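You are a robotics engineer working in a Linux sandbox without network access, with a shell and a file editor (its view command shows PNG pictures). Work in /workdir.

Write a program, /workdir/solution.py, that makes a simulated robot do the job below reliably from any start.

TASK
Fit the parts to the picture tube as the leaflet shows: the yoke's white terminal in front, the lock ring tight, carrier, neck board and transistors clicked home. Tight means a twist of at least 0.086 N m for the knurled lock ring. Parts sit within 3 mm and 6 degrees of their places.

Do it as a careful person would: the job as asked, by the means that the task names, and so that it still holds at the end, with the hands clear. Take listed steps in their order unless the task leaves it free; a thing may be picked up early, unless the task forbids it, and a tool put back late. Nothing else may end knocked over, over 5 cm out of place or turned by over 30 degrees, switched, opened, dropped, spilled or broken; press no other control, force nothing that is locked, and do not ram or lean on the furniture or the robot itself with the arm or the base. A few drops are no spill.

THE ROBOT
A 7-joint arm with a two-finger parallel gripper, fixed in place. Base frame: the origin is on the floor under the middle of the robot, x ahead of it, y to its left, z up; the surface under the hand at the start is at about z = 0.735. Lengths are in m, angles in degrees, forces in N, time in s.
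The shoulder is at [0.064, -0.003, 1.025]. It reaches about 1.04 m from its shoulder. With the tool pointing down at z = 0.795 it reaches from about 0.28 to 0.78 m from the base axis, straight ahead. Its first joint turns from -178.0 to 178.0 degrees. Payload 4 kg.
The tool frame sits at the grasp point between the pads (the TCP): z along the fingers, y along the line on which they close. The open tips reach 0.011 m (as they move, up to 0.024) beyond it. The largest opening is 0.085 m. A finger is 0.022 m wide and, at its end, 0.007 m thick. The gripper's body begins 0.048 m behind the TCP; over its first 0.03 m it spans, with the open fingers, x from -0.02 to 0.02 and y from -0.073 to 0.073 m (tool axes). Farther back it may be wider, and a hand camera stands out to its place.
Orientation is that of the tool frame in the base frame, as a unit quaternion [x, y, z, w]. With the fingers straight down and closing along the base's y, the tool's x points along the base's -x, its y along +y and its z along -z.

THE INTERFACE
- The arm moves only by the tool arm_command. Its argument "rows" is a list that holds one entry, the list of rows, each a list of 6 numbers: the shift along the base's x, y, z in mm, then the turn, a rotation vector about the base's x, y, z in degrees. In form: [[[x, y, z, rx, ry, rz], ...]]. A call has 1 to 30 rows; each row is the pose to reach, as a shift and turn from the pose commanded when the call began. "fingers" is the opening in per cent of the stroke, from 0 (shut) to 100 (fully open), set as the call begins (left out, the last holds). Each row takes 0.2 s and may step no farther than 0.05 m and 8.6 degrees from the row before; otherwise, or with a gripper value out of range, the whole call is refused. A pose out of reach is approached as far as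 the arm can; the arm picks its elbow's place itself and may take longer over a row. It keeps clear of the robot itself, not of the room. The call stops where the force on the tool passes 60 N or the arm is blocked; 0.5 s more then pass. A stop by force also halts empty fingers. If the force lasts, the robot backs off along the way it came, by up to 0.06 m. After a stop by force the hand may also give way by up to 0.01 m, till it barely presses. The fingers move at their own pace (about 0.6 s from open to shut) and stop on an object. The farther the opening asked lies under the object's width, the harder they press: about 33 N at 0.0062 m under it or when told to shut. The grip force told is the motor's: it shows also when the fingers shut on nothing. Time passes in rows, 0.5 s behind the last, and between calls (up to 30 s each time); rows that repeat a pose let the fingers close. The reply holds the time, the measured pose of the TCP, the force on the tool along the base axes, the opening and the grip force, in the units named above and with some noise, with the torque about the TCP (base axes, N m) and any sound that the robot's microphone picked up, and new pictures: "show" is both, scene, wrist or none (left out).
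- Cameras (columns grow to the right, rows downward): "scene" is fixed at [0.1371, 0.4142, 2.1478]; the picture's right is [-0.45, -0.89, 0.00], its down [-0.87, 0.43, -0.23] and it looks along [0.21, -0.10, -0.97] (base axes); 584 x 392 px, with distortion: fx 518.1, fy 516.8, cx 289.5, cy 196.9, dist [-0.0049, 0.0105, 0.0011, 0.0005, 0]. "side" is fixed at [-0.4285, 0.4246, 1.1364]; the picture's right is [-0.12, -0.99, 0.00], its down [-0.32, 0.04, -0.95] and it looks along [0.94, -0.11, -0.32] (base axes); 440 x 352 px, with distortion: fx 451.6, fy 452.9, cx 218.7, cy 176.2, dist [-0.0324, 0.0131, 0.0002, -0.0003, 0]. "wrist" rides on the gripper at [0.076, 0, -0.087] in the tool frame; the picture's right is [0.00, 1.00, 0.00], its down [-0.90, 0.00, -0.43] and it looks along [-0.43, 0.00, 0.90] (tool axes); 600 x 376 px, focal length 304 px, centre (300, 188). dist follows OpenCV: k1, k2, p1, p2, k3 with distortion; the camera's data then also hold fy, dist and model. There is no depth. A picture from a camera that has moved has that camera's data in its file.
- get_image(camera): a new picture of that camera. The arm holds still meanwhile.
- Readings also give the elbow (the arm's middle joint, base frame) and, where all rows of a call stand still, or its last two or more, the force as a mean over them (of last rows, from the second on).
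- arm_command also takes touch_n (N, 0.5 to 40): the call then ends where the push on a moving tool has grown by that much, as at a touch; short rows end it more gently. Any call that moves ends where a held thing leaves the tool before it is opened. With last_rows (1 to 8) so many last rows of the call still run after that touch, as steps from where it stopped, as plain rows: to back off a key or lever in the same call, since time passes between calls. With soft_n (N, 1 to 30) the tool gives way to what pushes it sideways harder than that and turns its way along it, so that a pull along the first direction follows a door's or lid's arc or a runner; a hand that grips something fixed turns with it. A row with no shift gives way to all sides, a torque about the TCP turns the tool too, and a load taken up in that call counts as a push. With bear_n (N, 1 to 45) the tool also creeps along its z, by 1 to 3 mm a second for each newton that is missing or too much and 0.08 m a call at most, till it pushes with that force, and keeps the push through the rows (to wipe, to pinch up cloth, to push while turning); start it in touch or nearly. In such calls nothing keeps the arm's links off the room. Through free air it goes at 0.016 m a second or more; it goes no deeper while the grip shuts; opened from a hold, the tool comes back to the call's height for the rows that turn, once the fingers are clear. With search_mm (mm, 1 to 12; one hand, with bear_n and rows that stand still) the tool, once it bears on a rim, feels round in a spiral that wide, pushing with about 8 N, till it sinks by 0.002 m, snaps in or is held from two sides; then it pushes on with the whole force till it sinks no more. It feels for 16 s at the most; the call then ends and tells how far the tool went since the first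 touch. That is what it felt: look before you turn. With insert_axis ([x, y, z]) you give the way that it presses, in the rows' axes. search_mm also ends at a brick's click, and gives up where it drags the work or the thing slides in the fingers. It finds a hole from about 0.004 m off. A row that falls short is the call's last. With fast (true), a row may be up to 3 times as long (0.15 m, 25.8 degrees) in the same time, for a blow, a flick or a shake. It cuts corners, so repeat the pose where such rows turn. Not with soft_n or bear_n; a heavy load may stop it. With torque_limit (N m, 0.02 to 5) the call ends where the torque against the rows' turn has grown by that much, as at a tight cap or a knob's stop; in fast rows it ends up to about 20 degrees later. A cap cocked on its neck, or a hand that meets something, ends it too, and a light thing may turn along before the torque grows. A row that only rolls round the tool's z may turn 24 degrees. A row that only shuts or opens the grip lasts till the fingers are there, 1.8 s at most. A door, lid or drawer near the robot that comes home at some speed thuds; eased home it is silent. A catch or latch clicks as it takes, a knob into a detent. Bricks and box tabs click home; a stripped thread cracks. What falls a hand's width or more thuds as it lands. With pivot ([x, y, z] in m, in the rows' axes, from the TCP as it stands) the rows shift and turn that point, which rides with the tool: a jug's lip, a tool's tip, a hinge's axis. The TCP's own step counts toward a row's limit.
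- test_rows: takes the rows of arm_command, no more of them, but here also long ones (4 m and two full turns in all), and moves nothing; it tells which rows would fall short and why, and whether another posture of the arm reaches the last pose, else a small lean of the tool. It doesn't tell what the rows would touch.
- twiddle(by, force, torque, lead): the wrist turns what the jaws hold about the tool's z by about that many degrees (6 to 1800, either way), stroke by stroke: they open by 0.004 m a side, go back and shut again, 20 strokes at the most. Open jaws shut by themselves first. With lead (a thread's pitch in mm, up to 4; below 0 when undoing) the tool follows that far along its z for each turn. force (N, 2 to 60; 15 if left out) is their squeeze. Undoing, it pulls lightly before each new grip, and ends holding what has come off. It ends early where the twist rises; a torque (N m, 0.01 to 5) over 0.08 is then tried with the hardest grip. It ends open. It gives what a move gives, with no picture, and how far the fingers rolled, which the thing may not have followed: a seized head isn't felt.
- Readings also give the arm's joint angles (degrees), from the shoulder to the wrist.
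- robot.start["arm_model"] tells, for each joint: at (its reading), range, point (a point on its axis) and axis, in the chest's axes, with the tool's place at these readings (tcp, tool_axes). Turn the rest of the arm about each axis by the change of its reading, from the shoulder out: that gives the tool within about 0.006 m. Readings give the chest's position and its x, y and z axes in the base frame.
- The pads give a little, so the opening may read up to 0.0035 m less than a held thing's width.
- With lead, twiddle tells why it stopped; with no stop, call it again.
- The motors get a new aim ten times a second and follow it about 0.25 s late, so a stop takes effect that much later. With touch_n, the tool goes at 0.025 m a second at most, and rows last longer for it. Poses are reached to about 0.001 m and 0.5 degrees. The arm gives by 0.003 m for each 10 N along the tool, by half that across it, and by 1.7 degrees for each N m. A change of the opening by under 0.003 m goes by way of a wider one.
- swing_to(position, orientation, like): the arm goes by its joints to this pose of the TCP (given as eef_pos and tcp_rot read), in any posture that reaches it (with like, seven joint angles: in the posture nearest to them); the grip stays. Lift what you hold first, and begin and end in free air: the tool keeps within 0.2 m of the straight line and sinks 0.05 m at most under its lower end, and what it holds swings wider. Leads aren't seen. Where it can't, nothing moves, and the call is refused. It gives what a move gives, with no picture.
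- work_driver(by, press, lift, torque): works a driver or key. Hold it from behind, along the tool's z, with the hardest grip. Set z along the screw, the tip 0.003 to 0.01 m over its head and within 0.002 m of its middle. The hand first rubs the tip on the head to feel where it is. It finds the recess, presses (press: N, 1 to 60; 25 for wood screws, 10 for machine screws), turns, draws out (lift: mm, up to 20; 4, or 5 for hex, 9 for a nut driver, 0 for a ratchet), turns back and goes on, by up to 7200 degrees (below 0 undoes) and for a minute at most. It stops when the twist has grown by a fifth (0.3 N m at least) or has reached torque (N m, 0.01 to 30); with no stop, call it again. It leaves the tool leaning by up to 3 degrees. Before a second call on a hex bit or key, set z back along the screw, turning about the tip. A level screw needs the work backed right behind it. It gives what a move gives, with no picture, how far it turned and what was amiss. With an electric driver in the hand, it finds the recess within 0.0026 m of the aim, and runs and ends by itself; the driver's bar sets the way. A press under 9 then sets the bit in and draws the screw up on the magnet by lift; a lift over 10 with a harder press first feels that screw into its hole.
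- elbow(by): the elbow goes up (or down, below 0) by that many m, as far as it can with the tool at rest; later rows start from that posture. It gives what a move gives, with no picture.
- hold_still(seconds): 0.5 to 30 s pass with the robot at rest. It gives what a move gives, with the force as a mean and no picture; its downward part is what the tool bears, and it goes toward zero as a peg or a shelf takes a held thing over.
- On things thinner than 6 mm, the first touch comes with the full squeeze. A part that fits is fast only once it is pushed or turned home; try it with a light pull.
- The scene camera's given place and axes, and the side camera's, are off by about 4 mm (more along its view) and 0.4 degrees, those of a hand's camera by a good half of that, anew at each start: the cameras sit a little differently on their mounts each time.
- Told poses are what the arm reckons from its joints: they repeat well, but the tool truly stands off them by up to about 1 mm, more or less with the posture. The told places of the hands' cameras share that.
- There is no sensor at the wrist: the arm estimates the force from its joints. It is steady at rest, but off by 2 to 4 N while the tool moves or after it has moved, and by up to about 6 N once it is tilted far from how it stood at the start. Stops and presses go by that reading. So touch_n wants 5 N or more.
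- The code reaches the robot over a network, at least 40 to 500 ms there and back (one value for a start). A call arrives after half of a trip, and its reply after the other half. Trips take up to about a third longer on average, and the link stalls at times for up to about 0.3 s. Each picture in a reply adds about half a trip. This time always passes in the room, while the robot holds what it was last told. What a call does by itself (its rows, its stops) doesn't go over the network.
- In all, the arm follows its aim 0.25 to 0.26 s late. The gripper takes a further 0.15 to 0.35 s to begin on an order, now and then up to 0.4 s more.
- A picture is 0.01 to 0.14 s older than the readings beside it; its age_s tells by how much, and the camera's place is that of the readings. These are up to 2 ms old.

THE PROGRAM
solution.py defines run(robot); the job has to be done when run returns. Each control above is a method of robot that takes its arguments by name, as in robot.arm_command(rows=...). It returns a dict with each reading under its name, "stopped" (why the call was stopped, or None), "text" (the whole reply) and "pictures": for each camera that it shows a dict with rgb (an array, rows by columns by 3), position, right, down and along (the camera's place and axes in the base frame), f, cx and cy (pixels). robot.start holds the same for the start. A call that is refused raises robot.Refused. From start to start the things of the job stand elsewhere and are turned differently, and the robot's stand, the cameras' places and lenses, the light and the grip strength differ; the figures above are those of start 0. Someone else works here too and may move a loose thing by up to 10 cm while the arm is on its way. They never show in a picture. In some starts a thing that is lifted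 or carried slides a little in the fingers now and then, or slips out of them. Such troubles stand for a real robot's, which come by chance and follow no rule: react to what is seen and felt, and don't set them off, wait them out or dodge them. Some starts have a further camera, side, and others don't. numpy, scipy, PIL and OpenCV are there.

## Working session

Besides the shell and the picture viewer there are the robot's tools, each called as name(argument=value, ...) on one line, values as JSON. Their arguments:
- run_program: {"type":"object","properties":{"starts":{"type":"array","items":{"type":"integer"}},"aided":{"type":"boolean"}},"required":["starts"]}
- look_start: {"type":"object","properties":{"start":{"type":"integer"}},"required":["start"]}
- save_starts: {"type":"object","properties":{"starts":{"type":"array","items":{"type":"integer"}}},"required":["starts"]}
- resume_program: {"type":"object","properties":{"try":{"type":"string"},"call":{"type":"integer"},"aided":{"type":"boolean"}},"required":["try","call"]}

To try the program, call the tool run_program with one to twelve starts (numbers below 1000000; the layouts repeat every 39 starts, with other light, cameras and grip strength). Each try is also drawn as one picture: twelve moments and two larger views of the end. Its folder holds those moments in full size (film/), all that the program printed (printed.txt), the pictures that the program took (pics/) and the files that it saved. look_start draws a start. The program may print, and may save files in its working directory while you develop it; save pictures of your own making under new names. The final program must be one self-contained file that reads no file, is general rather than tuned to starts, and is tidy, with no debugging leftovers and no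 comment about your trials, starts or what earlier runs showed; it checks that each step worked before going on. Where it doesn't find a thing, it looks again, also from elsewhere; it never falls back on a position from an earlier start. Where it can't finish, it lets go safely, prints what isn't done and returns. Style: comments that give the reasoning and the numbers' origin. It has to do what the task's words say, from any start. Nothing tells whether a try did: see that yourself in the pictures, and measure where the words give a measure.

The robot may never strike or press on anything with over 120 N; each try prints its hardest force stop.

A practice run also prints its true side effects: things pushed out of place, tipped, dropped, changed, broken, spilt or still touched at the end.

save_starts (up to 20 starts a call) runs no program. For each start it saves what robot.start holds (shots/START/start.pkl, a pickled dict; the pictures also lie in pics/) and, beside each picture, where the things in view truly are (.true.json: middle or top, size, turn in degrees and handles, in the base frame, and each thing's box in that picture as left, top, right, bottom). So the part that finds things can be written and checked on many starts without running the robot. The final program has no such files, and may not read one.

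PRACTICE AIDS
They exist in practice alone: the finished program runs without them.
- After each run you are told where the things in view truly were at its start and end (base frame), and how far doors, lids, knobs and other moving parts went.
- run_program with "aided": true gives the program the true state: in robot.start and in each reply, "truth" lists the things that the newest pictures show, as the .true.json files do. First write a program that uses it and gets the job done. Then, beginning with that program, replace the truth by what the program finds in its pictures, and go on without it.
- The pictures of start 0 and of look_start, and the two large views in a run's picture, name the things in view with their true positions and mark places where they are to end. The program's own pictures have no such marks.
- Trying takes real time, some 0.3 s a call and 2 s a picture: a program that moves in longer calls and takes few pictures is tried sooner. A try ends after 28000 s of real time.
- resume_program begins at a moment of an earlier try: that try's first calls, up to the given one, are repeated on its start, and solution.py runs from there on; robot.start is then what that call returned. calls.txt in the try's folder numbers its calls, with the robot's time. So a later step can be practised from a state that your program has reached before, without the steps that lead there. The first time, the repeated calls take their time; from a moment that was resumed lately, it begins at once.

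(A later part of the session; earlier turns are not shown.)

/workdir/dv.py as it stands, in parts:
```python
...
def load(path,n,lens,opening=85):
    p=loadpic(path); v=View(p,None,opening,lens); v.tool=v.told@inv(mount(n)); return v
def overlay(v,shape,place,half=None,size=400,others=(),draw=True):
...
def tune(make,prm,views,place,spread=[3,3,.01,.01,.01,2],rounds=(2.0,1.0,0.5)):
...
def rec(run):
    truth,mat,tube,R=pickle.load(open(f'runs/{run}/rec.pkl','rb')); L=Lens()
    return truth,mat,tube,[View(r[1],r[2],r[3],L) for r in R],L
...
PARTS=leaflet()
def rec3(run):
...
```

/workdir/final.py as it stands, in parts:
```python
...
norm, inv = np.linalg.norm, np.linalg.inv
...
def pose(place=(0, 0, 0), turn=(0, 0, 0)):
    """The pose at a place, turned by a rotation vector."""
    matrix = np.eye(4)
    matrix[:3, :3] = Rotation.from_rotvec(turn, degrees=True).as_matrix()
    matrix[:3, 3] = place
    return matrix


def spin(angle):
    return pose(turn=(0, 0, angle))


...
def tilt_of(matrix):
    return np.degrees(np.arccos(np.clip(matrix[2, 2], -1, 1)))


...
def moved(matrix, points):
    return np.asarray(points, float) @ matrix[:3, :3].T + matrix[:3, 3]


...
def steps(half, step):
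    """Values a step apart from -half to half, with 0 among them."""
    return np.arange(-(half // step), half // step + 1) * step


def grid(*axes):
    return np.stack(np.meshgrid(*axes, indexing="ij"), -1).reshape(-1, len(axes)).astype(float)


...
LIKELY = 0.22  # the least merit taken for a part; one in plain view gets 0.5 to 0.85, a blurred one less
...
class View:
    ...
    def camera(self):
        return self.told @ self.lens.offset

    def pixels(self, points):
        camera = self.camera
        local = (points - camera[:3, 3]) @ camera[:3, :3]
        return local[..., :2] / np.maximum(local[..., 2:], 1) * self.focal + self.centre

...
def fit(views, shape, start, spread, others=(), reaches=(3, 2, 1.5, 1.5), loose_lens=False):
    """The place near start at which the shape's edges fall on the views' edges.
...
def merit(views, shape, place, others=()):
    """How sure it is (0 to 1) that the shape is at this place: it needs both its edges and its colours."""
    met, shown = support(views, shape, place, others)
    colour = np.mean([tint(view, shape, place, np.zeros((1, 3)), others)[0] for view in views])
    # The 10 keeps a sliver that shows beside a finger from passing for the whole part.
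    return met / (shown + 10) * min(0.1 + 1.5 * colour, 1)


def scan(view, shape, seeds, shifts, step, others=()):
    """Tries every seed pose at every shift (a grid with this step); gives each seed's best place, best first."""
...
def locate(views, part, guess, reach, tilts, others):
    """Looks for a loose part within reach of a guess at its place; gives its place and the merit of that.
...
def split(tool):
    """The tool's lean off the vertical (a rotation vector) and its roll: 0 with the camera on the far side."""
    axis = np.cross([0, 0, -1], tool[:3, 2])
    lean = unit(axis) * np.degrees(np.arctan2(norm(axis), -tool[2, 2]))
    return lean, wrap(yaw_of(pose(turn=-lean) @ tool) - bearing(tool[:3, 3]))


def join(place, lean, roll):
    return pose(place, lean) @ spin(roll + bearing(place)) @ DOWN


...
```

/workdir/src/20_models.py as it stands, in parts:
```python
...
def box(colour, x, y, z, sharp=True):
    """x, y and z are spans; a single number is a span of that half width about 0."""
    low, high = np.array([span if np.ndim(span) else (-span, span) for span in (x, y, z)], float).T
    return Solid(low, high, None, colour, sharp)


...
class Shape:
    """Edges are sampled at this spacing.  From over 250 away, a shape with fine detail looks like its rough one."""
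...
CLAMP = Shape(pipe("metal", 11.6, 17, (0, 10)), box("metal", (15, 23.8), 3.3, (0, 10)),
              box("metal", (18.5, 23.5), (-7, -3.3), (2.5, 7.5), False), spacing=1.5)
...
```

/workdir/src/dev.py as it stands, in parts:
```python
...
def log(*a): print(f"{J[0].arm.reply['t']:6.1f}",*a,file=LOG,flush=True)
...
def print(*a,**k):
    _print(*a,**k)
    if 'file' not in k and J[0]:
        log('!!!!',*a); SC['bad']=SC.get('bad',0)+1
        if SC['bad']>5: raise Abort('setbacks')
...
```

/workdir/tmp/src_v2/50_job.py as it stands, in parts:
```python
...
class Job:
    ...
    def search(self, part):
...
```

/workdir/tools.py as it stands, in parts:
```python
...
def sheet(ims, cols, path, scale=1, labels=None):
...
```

run_program(starts=[0,2,5,8,11,13,20,27], aided=true)

```text
start 0: the program ran to its end; ended at 372 s after 119 calls; force stops 0; side effects: none; picture: runs/031_start0/film.png
truly, at the start (base frame, m): picture tube middle [0.476, 0.302, 0.848], turned -46.0 degrees; deflection yoke middle [0.549, 0.114, 0.769], turned -81.0 degrees; yoke clamp middle [0.688, 0.216, 0.751], turned 152.0 degrees; black magnet ring middle [0.284, 0.548, 0.765], turned -46.0 degrees; black magnet ring middle [0.269, 0.435, 0.765], turned -46.0 degrees; white spacer ring middle [0.171, 0.535, 0.765], turned -46.0 degrees; red magnet ring middle [0.382, 0.448, 0.765], turned -46.0 degrees; red magnet ring middle [0.22, 0.485, 0.765], turned -46.0 degrees; white spacer ring middle [0.333, 0.498, 0.765], turned -46.0 degrees; blue magnet ring middle [0.318, 0.385, 0.765], turned -46.0 degrees; blue magnet ring middle [0.236, 0.598, 0.765], turned -46.0 degrees; ring carrier middle [0.621, 0.069, 0.767], turned -46.0 degrees; knurled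 lock ring middle [0.696, 0.142, 0.751], turned -46.0 degrees; neck board middle [0.764, 0.073, 0.757], turned -46.0 degrees; red gun transistor middle [0.709, 0.019, 0.765], turned -46.0 degrees; green gun transistor middle [0.655, -0.034, 0.765], turned -46.0 degrees
truly, at the end (base frame, m): picture tube middle [0.476, 0.302, 0.848], turned -46.0 degrees; deflection yoke middle [0.548, 0.113, 0.769], turned -81.0 degrees; yoke clamp middle [0.662, 0.232, 0.751], turned -179.0 degrees; black magnet ring middle [0.289, 0.552, 0.765], turned -51.0 degrees; black magnet ring middle [0.269, 0.435, 0.765], turned -46.0 degrees; white spacer ring middle [0.209, 0.526, 0.761], turned 123.0 degrees; red magnet ring middle [0.382, 0.448, 0.765], turned -46.0 degrees; red magnet ring middle [0.206, 0.508, 0.763], turned -61.0 degrees; white spacer ring middle [0.333, 0.498, 0.765], turned -46.0 degrees; blue magnet ring middle [0.319, 0.384, 0.765], turned -51.0 degrees; blue magnet ring middle [0.236, 0.598, 0.765], turned -46.0 degrees; ring carrier middle [0.622, 0.069, 0.767], turned -46.0 degrees; knurled lock ring middle [0.591, 0.194, 0.767], turned 19.0 degrees; neck board middle [0.605, 0.202, 0.757], turned -46.0 degrees; red gun transistor middle [0.618, 0.152, 0.752], turned -47.0 degrees; green gun transistor middle [0.53, 0.201, 0.759], turned -170.0 degrees

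start 2: the program ran to its end; ended at 417 s after 135 calls; force stops 0; side effects: none; picture: runs/031_start2/film.png
truly, at the start (base frame, m): picture tube middle [0.443, 0.345, 0.848], turned -45.0 degrees; deflection yoke middle [0.518, 0.157, 0.769], turned -80.0 degrees; yoke clamp middle [0.624, 0.292, 0.751], turned 48.0 degrees; black magnet ring middle [0.249, 0.588, 0.765], turned -45.0 degrees; black magnet ring middle [0.235, 0.475, 0.765], turned -45.0 degrees; white spacer ring middle [0.136, 0.574, 0.765], turned -45.0 degrees; red magnet ring middle [0.348, 0.489, 0.765], turned -45.0 degrees; red magnet ring middle [0.185, 0.525, 0.765], turned -45.0 degrees; white spacer ring middle [0.298, 0.539, 0.765], turned -45.0 degrees; blue magnet ring middle [0.284, 0.426, 0.765], turned -45.0 degrees; blue magnet ring middle [0.199, 0.638, 0.765], turned -45.0 degrees; ring carrier middle [0.59, 0.113, 0.767], turned -45.0 degrees; knurled lock ring middle [0.664, 0.203, 0.751], turned 1.0 degrees; neck board middle [0.733, 0.118, 0.757], turned -45.0 degrees; red gun transistor middle [0.679, 0.064, 0.765], turned -45.0 degrees; green gun transistor middle [0.625, 0.01, 0.765], turned -45.0 degrees
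truly, at the end (base frame, m): picture tube middle [0.443, 0.345, 0.848], turned -45.0 degrees; deflection yoke middle [0.523, 0.156, 0.769], turned -82.0 degrees; yoke clamp middle [0.579, 0.308, 0.751], turned 27.0 degrees; black magnet ring middle [0.368, 0.469, 0.76], turned -67.0 degrees; black magnet ring middle [0.234, 0.475, 0.765], turned -46.0 degrees; white spacer ring middle [0.228, 0.525, 0.755], turned 131.0 degrees; red magnet ring middle [0.347, 0.49, 0.765], turned -48.0 degrees; red magnet ring middle [0.335, 0.424, 0.753], turned 135.0 degrees; white spacer ring middle [0.298, 0.539, 0.765], turned -45.0 degrees; blue magnet ring middle [0.284, 0.426, 0.765], turned -45.0 degrees; blue magnet ring middle [0.374, 0.427, 0.762], turned 169.0 degrees; ring carrier middle [0.592, 0.114, 0.767], turned -45.0 degrees; knurled lock ring middle [0.664, 0.203, 0.751], turned -11.0 degrees; neck board middle [0.593, 0.199, 0.758], turned -5.0 degrees; red gun transistor middle [0.552, 0.2, 0.753], turned 178.0 degrees; green gun transistor middle [0.571, 0.186, 0.752], turned -3.0 degrees

start 5: the program ran to its end; ended at 376 s after 127 calls; force stops 0; side effects: none; picture: runs/031_start5/film.png
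truly, at the start (base frame, m): picture tube middle [0.439, 0.419, 0.848], turned -45.0 degrees; deflection yoke middle [0.514, 0.231, 0.769], turned -80.0 degrees; yoke clamp middle [0.602, 0.333, 0.751], turned -58.0 degrees; black magnet ring middle [0.244, 0.662, 0.765], turned -45.0 degrees; black magnet ring middle [0.23, 0.549, 0.765], turned -45.0 degrees; white spacer ring middle [0.131, 0.648, 0.765], turned -45.0 degrees; red magnet ring middle [0.344, 0.563, 0.765], turned -45.0 degrees; red magnet ring middle [0.181, 0.598, 0.765], turned -45.0 degrees; white spacer ring middle [0.294, 0.613, 0.765], turned -45.0 degrees; blue magnet ring middle [0.28, 0.5, 0.765], turned -45.0 degrees; blue magnet ring middle [0.195, 0.712, 0.765], turned -45.0 degrees; ring carrier middle [0.587, 0.187, 0.767], turned -45.0 degrees; knurled lock ring middle [0.661, 0.261, 0.751], turned -45.0 degrees; neck board middle [0.73, 0.193, 0.757], turned -45.0 degrees; red gun transistor middle [0.675, 0.138, 0.765], turned -45.0 degrees; green gun transistor middle [0.622, 0.084, 0.765], turned -45.0 degrees
truly, at the end (base frame, m): picture tube middle [0.439, 0.419, 0.848], turned -45.0 degrees; deflection yoke middle [0.534, 0.246, 0.769], turned -79.0 degrees; yoke clamp middle [0.602, 0.333, 0.751], turned -58.0 degrees; black magnet ring middle [0.288, 0.651, 0.755], turned 76.0 degrees; black magnet ring middle [0.23, 0.549, 0.765], turned -45.0 degrees; white spacer ring middle [0.148, 0.625, 0.762], turned -75.0 degrees; red magnet ring middle [0.344, 0.563, 0.765], turned -45.0 degrees; red magnet ring middle [0.182, 0.597, 0.765], turned -42.0 degrees; white spacer ring middle [0.294, 0.613, 0.765], turned -45.0 degrees; blue magnet ring middle [0.306, 0.489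, 0.759], turned -83.0 degrees; blue magnet ring middle [0.195, 0.712, 0.765], turned -45.0 degrees; ring carrier middle [0.587, 0.187, 0.767], turned -45.0 degrees; knurled lock ring middle [0.722, 0.196, 0.756], turned 69.0 degrees; neck board middle [0.696, 0.177, 0.755], turned -45.0 degrees; red gun transistor middle [0.56, 0.28, 0.753], turned 48.0 degrees; green gun transistor middle [0.903, 0.152, 0.742], turned -29.0 degrees

start 8: the program ran to its end; ended at 392 s after 122 calls; force stops 0; side effects: none; picture: runs/031_start8/film.png
truly, at the start (base frame, m): picture tube middle [0.507, -0.07, 0.848], turned -90.0 degrees; deflection yoke middle [0.427, -0.255, 0.769], turned -125.0 degrees; yoke clamp middle [0.582, -0.241, 0.751], turned 124.0 degrees; black magnet ring middle [0.542, 0.24, 0.765], turned -90.0 degrees; black magnet ring middle [0.452, 0.17, 0.765], turned -90.0 degrees; white spacer ring middle [0.452, 0.31, 0.765], turned -90.0 degrees; red magnet ring middle [0.542, 0.1, 0.765], turned -90.0 degrees; red magnet ring middle [0.452, 0.24, 0.765], turned -90.0 degrees; white spacer ring middle [0.542, 0.17, 0.765], turned -90.0 degrees; blue magnet ring middle [0.452, 0.1, 0.765], turned -90.0 degrees; blue magnet ring middle [0.542, 0.31, 0.765], turned -90.0 degrees; ring carrier middle [0.447, -0.338, 0.767], turned -90.0 degrees; knurled lock ring middle [0.552, -0.338, 0.751], turned -90.0 degrees; neck board middle [0.571, -0.419, 0.757], turned 123.0 degrees; red gun transistor middle [0.475, -0.435, 0.765], turned -90.0 degrees; green gun transistor middle [0.399, -0.435, 0.765], turned -90.0 degrees
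truly, at the end (base frame, m): picture tube middle [0.507, -0.07, 0.848], turned -90.0 degrees; deflection yoke middle [0.427, -0.253, 0.769], turned -125.0 degrees; yoke clamp middle [0.582, -0.241, 0.751], turned 124.0 degrees; black magnet ring middle [0.531, 0.119, 0.765], turned -85.0 degrees; black magnet ring middle [0.452, 0.17, 0.765], turned -90.0 degrees; white spacer ring middle [0.451, 0.309, 0.765], turned -91.0 degrees; red magnet ring middle [0.542, 0.1, 0.765], turned -90.0 degrees; red magnet ring middle [0.454, 0.234, 0.764], turned -94.0 degrees; white spacer ring middle [0.542, 0.17, 0.765], turned -90.0 degrees; blue magnet ring middle [0.452, 0.1, 0.765], turned -90.0 degrees; blue magnet ring middle [0.543, 0.31, 0.765], turned -91.0 degrees; ring carrier middle [0.507, -0.214, 0.763], turned -58.0 degrees; knurled lock ring middle [0.55, -0.336, 0.751], turned -88.0 degrees; neck board middle [0.485, -0.377, 0.757], turned 145.0 degrees; red gun transistor middle [0.46, -0.207, 0.759], turned -84.0 degrees; green gun transistor middle [0.438, -0.215, 0.753], turned 160.0 degrees

start 11: the program ran to its end; ended at 438 s after 137 calls; force stops 0; side effects: none; picture: runs/031_start11/film.png
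truly, at the start (base frame, m): picture tube middle [0.465, 0.382, 0.848], turned -45.0 degrees; deflection yoke middle [0.539, 0.195, 0.769], turned -80.0 degrees; yoke clamp middle [0.576, -0.012, 0.751], turned 45.0 degrees; black magnet ring middle [0.27, 0.626, 0.765], turned -45.0 degrees; black magnet ring middle [0.256, 0.513, 0.765], turned -45.0 degrees; white spacer ring middle [0.157, 0.611, 0.765], turned -45.0 degrees; red magnet ring middle [0.369, 0.527, 0.765], turned -45.0 degrees; red magnet ring middle [0.207, 0.562, 0.765], turned -45.0 degrees; white spacer ring middle [0.32, 0.576, 0.765], turned -45.0 degrees; blue magnet ring middle [0.306, 0.463, 0.765], turned -45.0 degrees; blue magnet ring middle [0.221, 0.675, 0.765], turned -45.0 degrees; ring carrier middle [0.612, 0.15, 0.767], turned -45.0 degrees; knurled lock ring middle [0.686, 0.225, 0.751], turned -45.0 degrees; neck board middle [0.755, 0.156, 0.757], turned -45.0 degrees; red gun transistor middle [0.701, 0.102, 0.765], turned -45.0 degrees; green gun transistor middle [0.647, 0.048, 0.765], turned -45.0 degrees
truly, at the end (base frame, m): picture tube middle [0.465, 0.382, 0.848], turned -45.0 degrees; deflection yoke middle [0.542, 0.195, 0.769], turned -79.0 degrees; yoke clamp middle [0.439, 0.268, 0.751], turned -15.0 degrees; black magnet ring middle [0.338, 0.539, 0.763], turned -49.0 degrees; black magnet ring middle [0.257, 0.513, 0.766], turned -46.0 degrees; white spacer ring middle [0.19, 0.604, 0.774], turned 13.0 degrees; red magnet ring middle [0.369, 0.527, 0.765], turned -45.0 degrees; red magnet ring middle [0.283, 0.508, 0.764], turned 133.0 degrees; white spacer ring middle [0.323, 0.575, 0.765], turned -44.0 degrees; blue magnet ring middle [0.306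, 0.463, 0.765], turned -45.0 degrees; blue magnet ring middle [0.253, 0.634, 0.763], turned -41.0 degrees; ring carrier middle [0.59, 0.245, 0.771], turned -27.0 degrees; knurled lock ring middle [0.698, 0.233, 0.751], turned -46.0 degrees; neck board middle [0.631, 0.256, 0.757], turned -45.0 degrees; red gun transistor middle [0.621, 0.189, 0.759], turned 137.0 degrees; green gun transistor middle [0.631, 0.075, 0.758], turned 132.0 degrees

start 13: the program ran to its end; ended at 409 s after 130 calls; force stops 0; side effects: none; picture: runs/031_start13/film.png
truly, at the start (base frame, m): picture tube middle [0.514, 0.345, 0.848], turned -45.0 degrees; deflection yoke middle [0.588, 0.157, 0.769], turned -80.0 degrees; yoke clamp middle [0.684, 0.311, 0.751], turned 51.0 degrees; black magnet ring middle [0.319, 0.588, 0.765], turned -45.0 degrees; black magnet ring middle [0.305, 0.475, 0.765], turned -45.0 degrees; white spacer ring middle [0.206, 0.574, 0.765], turned -45.0 degrees; red magnet ring middle [0.418, 0.489, 0.765], turned -45.0 degrees; red magnet ring middle [0.256, 0.525, 0.765], turned -45.0 degrees; white spacer ring middle [0.369, 0.539, 0.765], turned -45.0 degrees; blue magnet ring middle [0.355, 0.426, 0.765], turned -45.0 degrees; blue magnet ring middle [0.27, 0.638, 0.765], turned -45.0 degrees; ring carrier middle [0.661, 0.113, 0.767], turned -45.0 degrees; knurled lock ring middle [0.728, 0.18, 0.751], turned -112.0 degrees; neck board middle [0.804, 0.118, 0.757], turned -45.0 degrees; red gun transistor middle [0.75, 0.064, 0.765], turned -45.0 degrees; green gun transistor middle [0.696, 0.01, 0.765], turned -45.0 degrees
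truly, at the end (base frame, m): picture tube middle [0.514, 0.345, 0.848], turned -45.0 degrees; deflection yoke middle [0.558, 0.135, 0.775], turned -125.0 degrees; yoke clamp middle [0.684, 0.311, 0.751], turned 51.0 degrees; black magnet ring middle [0.319, 0.589, 0.765], turned -45.0 degrees; black magnet ring middle [0.388, 0.418, 0.757], turned -36.0 degrees; white spacer ring middle [0.209, 0.577, 0.765], turned -46.0 degrees; red magnet ring middle [0.414, 0.492, 0.764], turned -48.0 degrees; red magnet ring middle [0.256, 0.525, 0.765], turned -45.0 degrees; white spacer ring middle [0.369, 0.539, 0.765], turned -45.0 degrees; blue magnet ring middle [0.362, 0.422, 0.764], turned -44.0 degrees; blue magnet ring middle [0.27, 0.638, 0.765], turned -45.0 degrees; ring carrier middle [0.632, 0.067, 0.763], turned 174.0 degrees; knurled lock ring middle [0.68, 0.219, 0.751], turned -150.0 degrees; neck board middle [0.681, 0.308, 0.767], turned 167.0 degrees; red gun transistor middle [0.692, 0.114, 0.752], turned -99.0 degrees; green gun transistor middle [0.671, 0.085, 0.752], turned -71.0 degrees

start 20: the program ran to its end; ended at 374 s after 127 calls; force stops 0; side effects: none; picture: runs/031_start20/film.png
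truly, at the start (base frame, m): picture tube middle [0.437, 0.339, 0.848], turned -45.0 degrees; deflection yoke middle [0.51, 0.151, 0.769], turned -80.0 degrees; yoke clamp middle [0.599, 0.279, 0.751], turned -136.0 degrees; black magnet ring middle [0.243, 0.583, 0.765], turned -45.0 degrees; black magnet ring middle [0.228, 0.47, 0.765], turned -45.0 degrees; white spacer ring middle [0.13, 0.569, 0.765], turned -45.0 degrees; red magnet ring middle [0.342, 0.484, 0.765], turned -45.0 degrees; red magnet ring middle [0.179, 0.52, 0.765], turned -45.0 degrees; white spacer ring middle [0.292, 0.534, 0.765], turned -45.0 degrees; blue magnet ring middle [0.278, 0.42, 0.765], turned -45.0 degrees; blue magnet ring middle [0.194, 0.633, 0.765], turned -45.0 degrees; ring carrier middle [0.583, 0.106, 0.767], turned -45.0 degrees; knurled lock ring middle [0.657, 0.18, 0.751], turned -45.0 degrees; neck board middle [0.75, 0.117, 0.757], turned 65.0 degrees; red gun transistor middle [0.671, 0.057, 0.765], turned -45.0 degrees; green gun transistor middle [0.617, 0.004, 0.765], turned -45.0 degrees
truly, at the end (base frame, m): picture tube middle [0.437, 0.339, 0.848], turned -45.0 degrees; deflection yoke middle [0.514, 0.151, 0.769], turned -80.0 degrees; yoke clamp middle [0.599, 0.279, 0.751], turned -136.0 degrees; black magnet ring middle [0.36, 0.436, 0.752], turned -49.0 degrees; black magnet ring middle [0.228, 0.47, 0.765], turned -45.0 degrees; white spacer ring middle [0.181, 0.536, 0.768], turned -38.0 degrees; red magnet ring middle [0.335, 0.488, 0.764], turned -54.0 degrees; red magnet ring middle [0.179, 0.52, 0.765], turned -45.0 degrees; white spacer ring middle [0.292, 0.534, 0.765], turned -45.0 degrees; blue magnet ring middle [0.31, 0.409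, 0.757], turned -175.0 degrees; blue magnet ring middle [0.194, 0.633, 0.765], turned -45.0 degrees; ring carrier middle [0.594, 0.093, 0.763], turned 55.0 degrees; knurled lock ring middle [0.543, 0.26, 0.751], turned -15.0 degrees; neck board middle [0.603, 0.221, 0.757], turned 9.0 degrees; red gun transistor middle [0.621, 0.135, 0.752], turned -80.0 degrees; green gun transistor middle [0.113, -0.209, 0.052], turned 46.0 degrees

start 27: the program ran to its end; ended at 506 s after 148 calls; force stops 0; side effects: none; picture: runs/031_start27/film.png
truly, at the start (base frame, m): picture tube middle [0.514, 0.415, 0.848], turned -45.0 degrees; deflection yoke middle [0.588, 0.228, 0.769], turned -80.0 degrees; yoke clamp middle [0.421, 0.324, 0.751], turned -126.0 degrees; black magnet ring middle [0.32, 0.659, 0.765], turned -45.0 degrees; black magnet ring middle [0.305, 0.546, 0.765], turned -45.0 degrees; white spacer ring middle [0.206, 0.645, 0.765], turned -45.0 degrees; red magnet ring middle [0.419, 0.56, 0.765], turned -45.0 degrees; red magnet ring middle [0.256, 0.595, 0.765], turned -45.0 degrees; white spacer ring middle [0.369, 0.61, 0.765], turned -45.0 degrees; blue magnet ring middle [0.355, 0.496, 0.765], turned -45.0 degrees; blue magnet ring middle [0.27, 0.709, 0.765], turned -45.0 degrees; ring carrier middle [0.661, 0.183, 0.767], turned -45.0 degrees; knurled lock ring middle [0.735, 0.257, 0.751], turned -45.0 degrees; neck board middle [0.804, 0.189, 0.757], turned -45.0 degrees; red gun transistor middle [0.75, 0.134, 0.765], turned -45.0 degrees; green gun transistor middle [0.696, 0.081, 0.765], turned -45.0 degrees
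truly, at the end (base frame, m): picture tube middle [0.514, 0.415, 0.848], turned -45.0 degrees; deflection yoke middle [0.867, 0.175, 0.08], turned -32.0 degrees; yoke clamp middle [0.38, 0.314, 0.751], turned -49.0 degrees; black magnet ring middle [0.36, 0.622, 0.765], turned -35.0 degrees; black magnet ring middle [0.305, 0.546, 0.765], turned -45.0 degrees; white spacer ring middle [0.365, 0.531, 0.763], turned -21.0 degrees; red magnet ring middle [0.419, 0.56, 0.765], turned -45.0 degrees; red magnet ring middle [0.238, 0.632, 0.761], turned 100.0 degrees; white spacer ring middle [0.369, 0.615, 0.764], turned -30.0 degrees; blue magnet ring middle [0.355, 0.496, 0.765], turned -45.0 degrees; blue magnet ring middle [0.287, 0.782, 0.747], turned 112.0 degrees; ring carrier middle [0.66, 0.183, 0.767], turned -45.0 degrees; knurled lock ring middle [0.714, 0.244, 0.751], turned 65.0 degrees; neck board middle [0.804, 0.177, 0.757], turned -42.0 degrees; red gun transistor middle [0.616, 0.276, 0.753], turned 25.0 degrees; green gun transistor middle [0.692, 0.272, 0.753], turned 175.0 degrees
```

```bash
cd /workdir; for d in runs/031_*; do echo "## $d"; grep -E "LAY|setback" $d/log.txt | sed 's/  */ /g' | cut -d' ' -f3- | cut -c1-90; done
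```

```text
## runs/031_start0
LAY yoke clamp [179.6 85.2 751. ] tilt 0 view 25
LAY black magnet ring [-309.7 39.1 765. ] tilt 20 view 27
LAY white spacer ring [-346.6 -36.5 761. ] tilt 164 view 29
LAY red magnet ring [-335.7 -51.1 763. ] tilt 21 view 31
LAY knurled lock ring [157.6 7.7 767. ] tilt 165 view 33
LAY neck board [161.5 23.3 757. ] tilt 0 view 35
LAY red gun transistor [206.5 -2.1 752. ] tilt 90 view 37
LAY green gun transistor [110.2 -31.3 759. ] tilt 15 view 39
## runs/031_start11
LAY yoke clamp [ 62.2 -99. 751. ] tilt 180 view 25
LAY black magnet ring [-200.8 21.2 763. ] tilt 22 view 27
LAY black magnet ring [-239.7 -54.4 766. ] tilt 1 view 29
LAY white spacer ring [-351.4 -37.5 774. ] tilt 90 view 31
LAY red magnet ring [-217.8 -39.6 764. ] tilt 155 view 33
LAY white spacer ring [-236.9 36.1 765. ] tilt 19 view 35
LAY blue magnet ring [-328.1 28.3 763. ] tilt 23 view 37
LAY ring carrier [185.3 -8.5 771. ] tilt 76 view 39
LAY knurled lock ring [270.1 59.4 751. ] tilt 0 view 41
LAY neck board [206.5 28.3 757. ] tilt 0 view 43
LAY red gun transistor [246.8 -26.2 759. ] tilt 180 view 45
LAY green gun transistor [334.5 -99.7 758. ] tilt 116 view 47
## runs/031_start13
setback the fingers did not close on it
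LAY deflection yoke [ 179.6 -117.4 775. ] tilt 96 view 25
LAY black magnet ring [-140.7 -37.5 757. ] tilt 29 view 27
LAY white spacer ring [-379.7 -51.6 765. ] tilt 28 view 29
LAY red magnet ring [-174.7 33.2 764. ] tilt 27 view 31
LAY blue magnet ring [-161.9 -53. 764. ] tilt 25 view 33
LAY ring carrier [ 280. -113.1 763. ] tilt 99 view 35
LAY knurled lock ring [206.5 28.3 751. ] tilt 0 view 37
LAY neck board [144.2 91.9 767. ] tilt 30 view 39
LAY red gun transistor [289.2 -37.5 752. ] tilt 90 view 41
LAY green gun transistor [294.9 -72.8 752. ] tilt 90 view 43
## runs/031_start2
LAY yoke clamp [122.3 70. 751. ] tilt 0 view 25
LAY black magnet ring [-140.7 34.6 760. ] tilt 39 view 27
LAY black magnet ring [-239.7 -55.9 765. ] tilt 0 view 29
LAY white spacer ring [-279.3 -24.7 755. ] tilt 180 view 31
LAY red magnet ring [-132.2 -20.5 753. ] tilt 164 view 33
LAY blue magnet ring [-106.8 9.2 762. ] tilt 133 view 35
LAY neck board [209.3 2.8 758. ] tilt 6 view 37
LAY red gun transistor [179.6 -25.5 753. ] tilt 90 view 39
LAY green gun transistor [202.9 -21.9 752. ] tilt 90 view 41
## runs/031_start20
LAY black magnet ring [-123. 14.1 752. ] tilt 12 view 24
LAY white spacer ring [-320.3 -41.7 768. ] tilt 0 view 26
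LAY red magnet ring [-177.5 33.2 764. ] tilt 26 view 28
LAY blue magnet ring [-139.3 -40.3 757. ] tilt 153 view 30
LAY ring carrier [285. -62.9 763. ] tilt 99 view 32
LAY knurled lock ring [130.8 19.1 751. ] tilt 0 view 34
LAY neck board [200.8 33.9 757. ] tilt 0 view 36
LAY red gun transistor [274.4 -14.1 752. ] tilt 90 view 38
LAY green gun transistor [ 158.4 -616.6 52. ] tilt 90 view 40
## runs/031_start27
LAY deflection yoke [419.3 79.9 80. ] tilt 14 view 32
LAY yoke clamp [ -23.3 -166.2 751. ] tilt 0 view 32
LAY black magnet ring [-255.3 37.5 765. ] tilt 29 view 34
LAY white spacer ring [-187.4 -23.3 763. ] tilt 22 view 36
LAY red magnet ring [-348.6 -41.7 761. ] tilt 164 view 38
LAY white spacer ring [-244. 38.9 764. ] tilt 26 view 40
LAY blue magnet ring [-420. 99. 747.] tilt 0 view 42
LAY knurled lock ring [262.3 20.5 751. ] tilt 180 view 44
LAY neck board [373.4 36.8 757. ] tilt 0 view 46
LAY red gun transistor [170.4 -26.2 753. ] tilt 90 view 48
LAY green gun transistor [227. 24.7 753. ] tilt 90 view 50
## runs/031_start5
LAY deflection yoke [189.5 -55.2 769. ] tilt 0 view 24
LAY black magnet ring [-270.8 57.3 755. ] tilt 0 view 26
LAY white spacer ring [-351.4 -60.1 762. ] tilt 20 view 28
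LAY blue magnet ring [-143.5 -44.5 759. ] tilt 34 view 30
LAY knurled lock ring [357.8 42.4 756. ] tilt 165 view 32
LAY neck board [352.8 10.6 755. ] tilt 173 view 34
LAY red gun transistor [183.8 -12.7 753. ] tilt 90 view 36
LAY green gun transistor [516.9 139.3 742. ] tilt 90 view 38
## runs/031_start8
LAY deflection yoke [183. -80. 769.] tilt 0 view 24
LAY black magnet ring [-189. 24. 765.] tilt 28 view 26
LAY red magnet ring [-304. -53. 764.] tilt 27 view 28
LAY ring carrier [144. -0. 763.] tilt 99 view 30
LAY neck board [307. -22. 757.] tilt 0 view 32
LAY red gun transistor [137. -47. 759.] tilt 180 view 34
LAY green gun transistor [145. -69. 753.] tilt 90 view 36
```

```bash
cd /workdir; cat > lays.py <<'E'
from dv import *
import re
def lays(runs=None):
    out=[]
    for d in sorted(glob.glob('runs/031_*')):
        run=d[5:]
        if runs and run not in runs: continue
        V=rec3(run); ex=pickle.load(open(d+'/rec.pkl','rb'))
        for l in open(d+'/log.txt'):
            m=re.search(r'LAY (.*) \[(.*)\] tilt (\d+) view (\d+)',l)
            if not m: continue
            c=np.array([float(x) for x in m[2].split()]); i=int(m[4])
            if c[2]<700: continue
            part=[p for p in PARTS if all(w in m[1] for w in p.name.split()) and (p.name!='yoke' or 'clamp' not in m[1])][0]
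            first=min(int(x) for x in re.findall(r'view (\d+)',open(d+'/log.txt').read()))
            out.append(dict(run=run,name=m[1],part=part,c=moved(V[i].tube,c),rel=c,tilt=int(m[3]),views=V[i:i+2],over=V[first-6:first],mat=ex[1],homes=ex[4],leaflet=ex[5],tube=V[i].tube))
    return out
def crop(v,c,mm=55,size=240):
    p=v.pixels(c); half=mm*v.focal/norm(v.camera[:3,3]-c); k=size/2/half
    im=cv2.warpAffine(v.rgb,np.array([[k,0,size/2-k*p[0]],[0,k,size/2-k*p[1]]]),(size,size),flags=cv2.INTER_CUBIC)
    return (255*(im/255.)**0.75).astype(np.uint8)
E
cat > tmp/t42.py <<'E'
from lays import *
L=[l for l in lays() if l['part'].holder and not l['part'].clicks and l['tilt']%180>2]
sheet([crop(l['views'][0],l['c'],60,270) for l in L],7,'tmp/o.png',labels=[f"{l['run'][9:]} t{l['tilt']} z{l['c'][2]:.0f}" for l in L])
E
python tmp/t42.py
```

```text
(no output)
```

View /workdir/tmp/o.png

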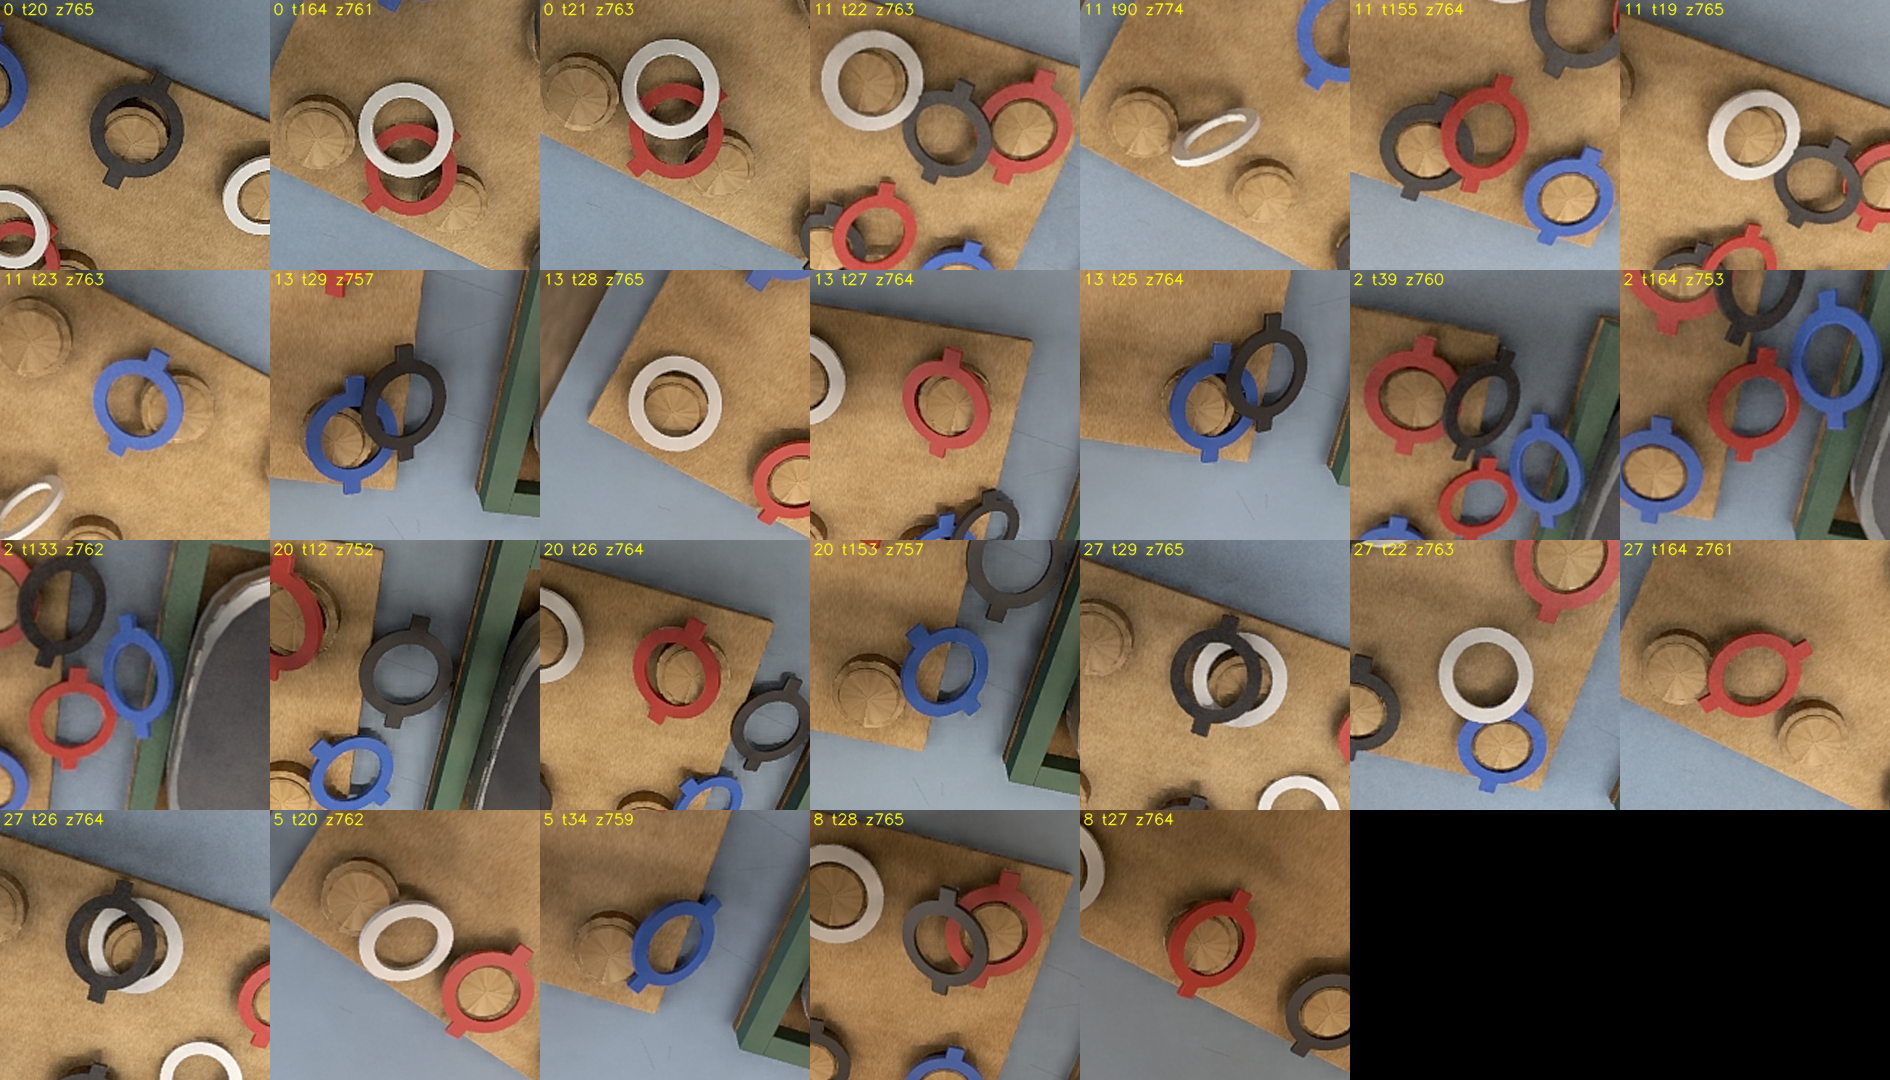

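```bash
cd /workdir; cat > tmp/t42.py <<'E'
from lays import *
L=[l for l in lays() if not (l['part'].holder and not l['part'].clicks) and l['tilt']>2]
sheet([crop(l['views'][0],l['c'],55 if l['part'].shape.size>30 else 30,270) for l in L],7,'tmp/o.png',labels=[f"{l['run'][9:]} t{l['tilt']} z{l['c'][2]:.0f}" for l in L])
E
python tmp/t42.py
```

```text
(no output)
```

View /workdir/tmp/o.png

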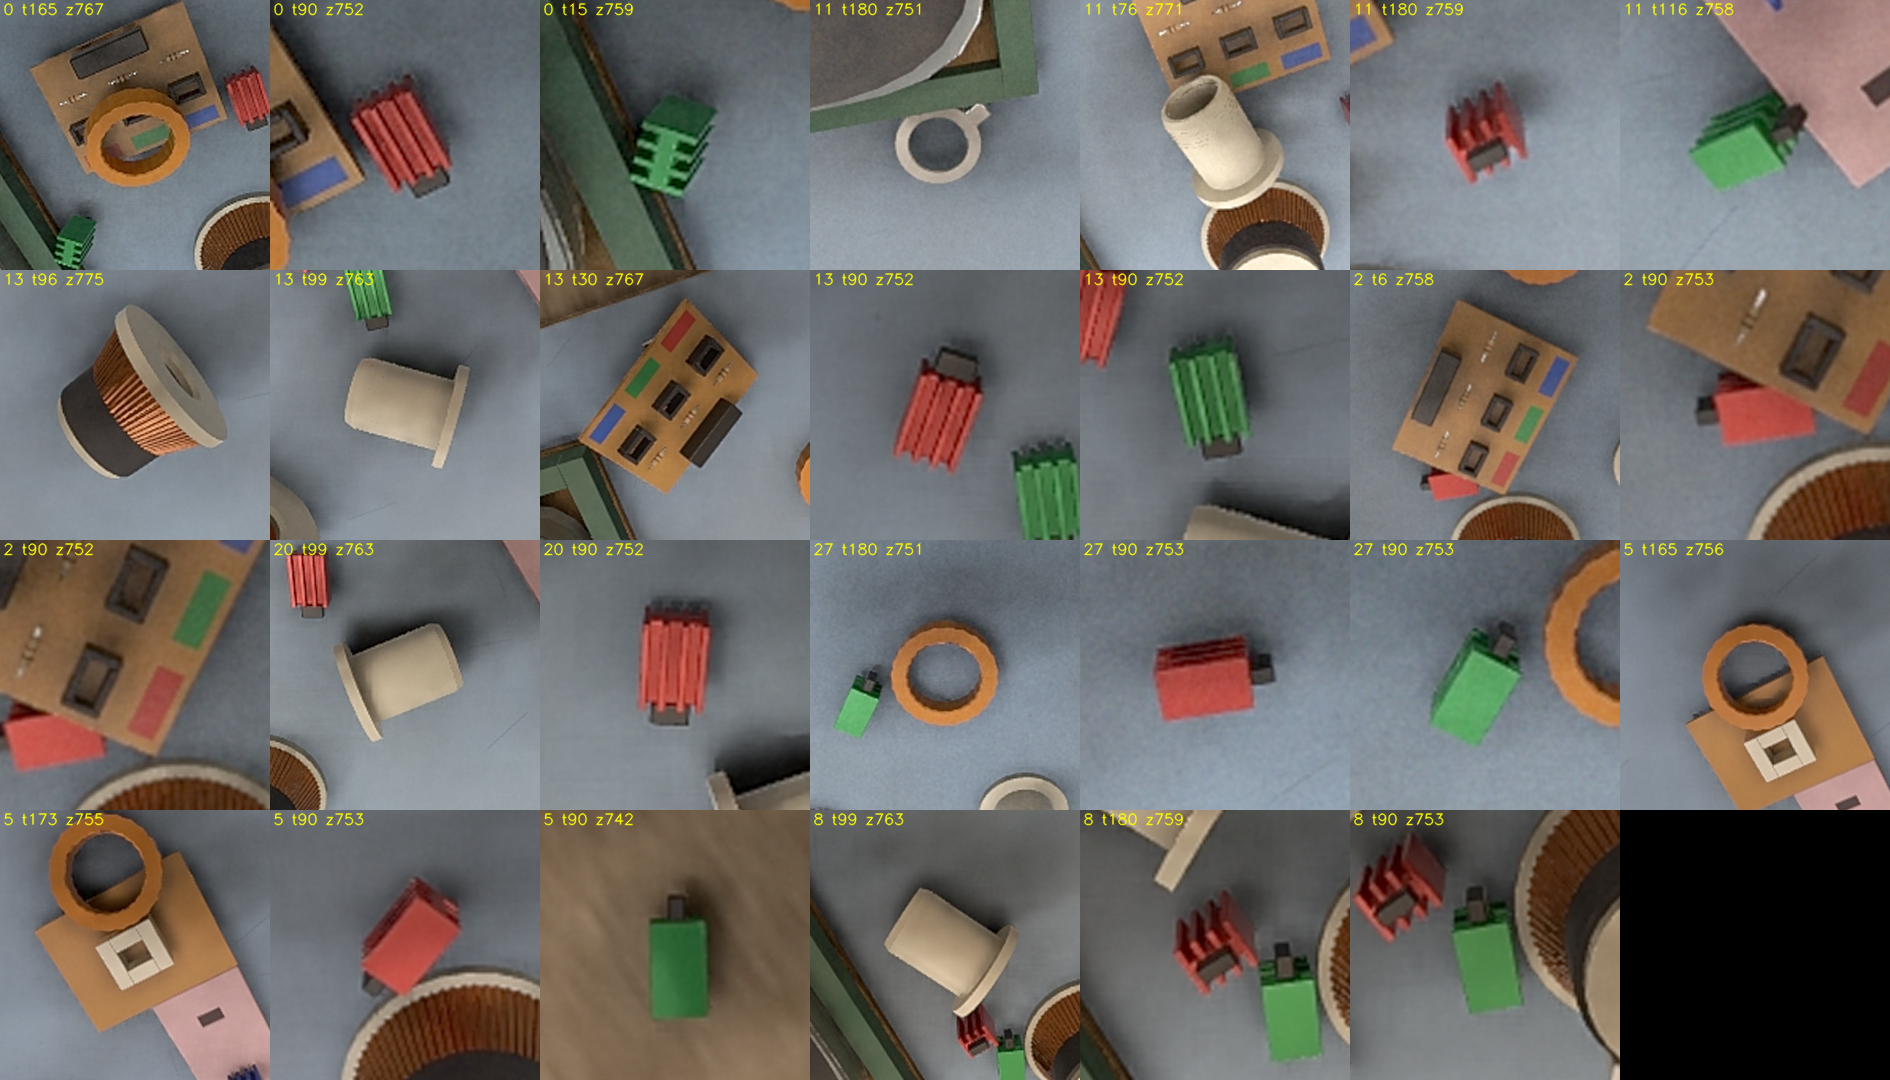

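```bash
cd /workdir; cat > evloc.py <<'E'
from lays import *
import sys, final
from multiprocessing import Pool
L=lays()
def one(k):
    l=L[k]; part=l['part']; rng=np.random.default_rng(k); t0=time.process_time()
    guess=pose(l['c']+[*rng.normal(0,3,2),0]-part.shape.middle,(0,0,rng.uniform(0,360)))
    sc=l['views'][0].scenery; tilts=getattr(part,'tilts',[30,95]); out=[]
    for n in (1,2):
        pl,s=locate(l['views'][:n],part,guess,10 if n==1 else 6,tilts,sc)
        if pl is None: out.append((99,99,0,None)); break
        e=moved(pl,part.shape.middle)-l['c']; t=tilt_of(pl); tt=l['tilt']
        if 'ring' in part.name.split()[-1] or 'spacer' in part.name: t,tt=min(t,180-t),min(tt,180-tt)
        out.append((norm(e),t-tt,s,pl)); guess=pl
    return k,out,time.process_time()-t0
if __name__=='__main__':
    ks=[k for k,l in enumerate(L) if len(sys.argv)<2 or any(a in l['name'] for a in sys.argv[1:])]
    R=Pool(2).map(one,ks,1); bad=[]
    for k,o,dt in R:
        l=L[k]; ok=o[-1][0]<3 and abs(o[-1][1])<5 and min(x[2] for x in o)>LIKELY
        if not ok or len(sys.argv)>1: print(k,'ok ' if ok else 'BAD',l['run'][9:],l['name'],'t',l['tilt'],' | '.join(f'{a:.1f} {b:.0f} m{c:.2f}' for a,b,c,_ in o),f'{dt:.1f}s')
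        if not ok: bad.append((k,o))
    print(len(R)-len(bad),'of',len(R),'mean merit',np.mean([o[-1][2] for _,o,_ in R]).round(3),'time',np.mean([r[2] for r in R]).round(1))
    pickle.dump(R,open('tmp/evloc.pkl','wb'))
    if bad: sheet([overlay(L[k]['views'][len(o)-1],L[k]['part'].shape,o[-1][3],size=300) for k,o in bad if o[-1][3] is not None][:24],6,'tmp/o.png',labels=[str(k) for k,o in bad if o[-1][3] is not None][:24])
E
time python evloc.py
```

```text
7 BAD 0 green gun transistor t 15 17.6 10 m0.24 | 16.8 9 m0.28 1.3s
8 BAD 11 yoke clamp t 180 0.5 -180 m0.62 | 0.5 -180 m0.58 1.0s
15 BAD 11 ring carrier t 76 2.5 16 m0.28 | 1.6 15 m0.32 1.1s
18 BAD 11 red gun transistor t 180 7.8 -180 m0.27 | 6.6 -176 m0.18 1.4s
19 BAD 11 green gun transistor t 116 7.2 -15 m0.17 | 1.8 -9 m0.29 1.5s
22 BAD 13 white spacer ring t 28 0.6 -9 m0.68 | 1.4 -6 m0.52 0.9s
27 BAD 13 neck board t 30 24.4 -7 m0.32 | 24.2 -7 m0.16 4.0s
34 BAD 2 red magnet ring t 164 1.4 29 m0.37 | 3.0 -16 m0.32 1.7s
38 BAD 2 green gun transistor t 90 16.4 4 m0.07 | 15.8 1 m0.08 1.5s
50 BAD 27 red magnet ring t 164 6.0 -16 m0.40 | 6.7 -16 m0.29 1.7s
51 BAD 27 white spacer ring t 26 1.2 -13 m0.45 | 1.0 -5 m0.48 0.8s
59 BAD 5 white spacer ring t 20 3.8 -20 m0.37 | 3.7 -20 m0.36 0.8s
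62 BAD 5 neck board t 173 26.2 -78 m0.17 | 26.5 -78 m0.08 3.8s
64 BAD 5 green gun transistor t 90 11.4 -2 m0.40 | 11.0 -4 m0.20 1.5s
67 BAD 8 red magnet ring t 27 8.6 -2 m0.46 | 7.3 -2 m0.37 1.6s
70 BAD 8 red gun transistor t 180 1.9 -178 m0.29 | 2.1 -179 m0.25 1.4s
56 of 72 mean merit 0.549 time 1.3
real	0m49.792s
user	1m34.319s
sys	0m2.882s
```

```bash
cd /workdir; cp -r src src_bak_0410; cat > tmp/t43.py <<'E'
from lays import *
L=lays()
# board underside
l=L[62]; vs=l['views']
def make(sx=11,sy=9.5,hx=5.35,hy=3.85,z=10.4):
    return Shape(box("board", 33, 26, (z, 12)), box("cream", sx, sy, (0, z)), box("black",hx,hy,(-0.1,0)))
S=make(); v=vs[0]
seeds=[pose(l['c'])@spin(y)@pose(turn=(180,0,0))@pose(-S.middle*[1,1,0]-[0,0,11]) for y in range(0,360,5)]
st=scan(v,S,seeds,grid(steps(10,1),steps(10,1),[0]),1)[:4]
pl=max((fit(vs,S,s,[4,4,5,8,8,8],(),(6,5,4,3,2,1.5)) for s in st),key=lambda p:merit(vs,S,p)); print(tilt_of(pl),merit(vs,S,pl))
S,pl=tune(make,dict(sx=11,sy=9.5,hx=5.35,hy=3.85),vs,pl,[3,3,3,3,3,3],(3,1.5,.5))
ims=[overlay(v,S,pl) for v in vs]
# transistor plug
def mk(px=4.5,py=1.8,z0=0.5,z1=6.2,fy=5.7,top=26):
    fins = [box('red', (x - 0.85, x + 0.85), fy, (z1, top)) for x in np.linspace(-6.15, 6.15, 4)]
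    return Shape(*fins, box('red', 6.15, 2.3, (z1, top)), box('black', px, py, (z0, z1)), spacing=1.5)
R={k:o for k,o,_ in pickle.load(open('tmp/evloc.pkl','rb'))}
for k,l in enumerate(L):
    if 'red gun' in l['name'] and l['tilt']==90 and R[k][-1][2]>0.4:
        S,pl=tune(mk,dict(px=4.5,py=1.8,z0=0.5,z1=6.2,fy=5.7),l['views'],R[k][-1][3],[3,3,3,3,3,3],(1,.5)); ims.append(overlay(l['views'][0],S,pl))
# clamp screw
for k,l in enumerate(L):
    if 'clamp' in l['name']: ims.append(overlay(l['views'][0],CLAMP,R[k][-1][3],draw=False))
sheet(ims,4,'tmp/o.png')
E
python tmp/t43.py
```

```text
171.59146809500558 0.6012361169527406
{'sx': 11.8, 'sy': 10.3, 'hx': 5.75, 'hy': 4.25} 1.164
{'px': 4.5, 'py': 1.2, 'z0': 0.5, 'z1': 6.6, 'fy': 5.9} 1.047
{'px': 4.5, 'py': 1.7, 'z0': 0.7, 'z1': 6.0, 'fy': 6.1} 1.013
{'px': 4.3, 'py': 1.6, 'z0': 0.5, 'z1': 6.2, 'fy': 6.0} 1.087
{'px': 4.3, 'py': 1.8, 'z0': 0.8, 'z1': 6.1, 'fy': 5.9} 1.05
{'px': 4.5, 'py': 1.7, 'z0': 1.0, 'z1': 6.0, 'fy': 5.9} 0.989
```

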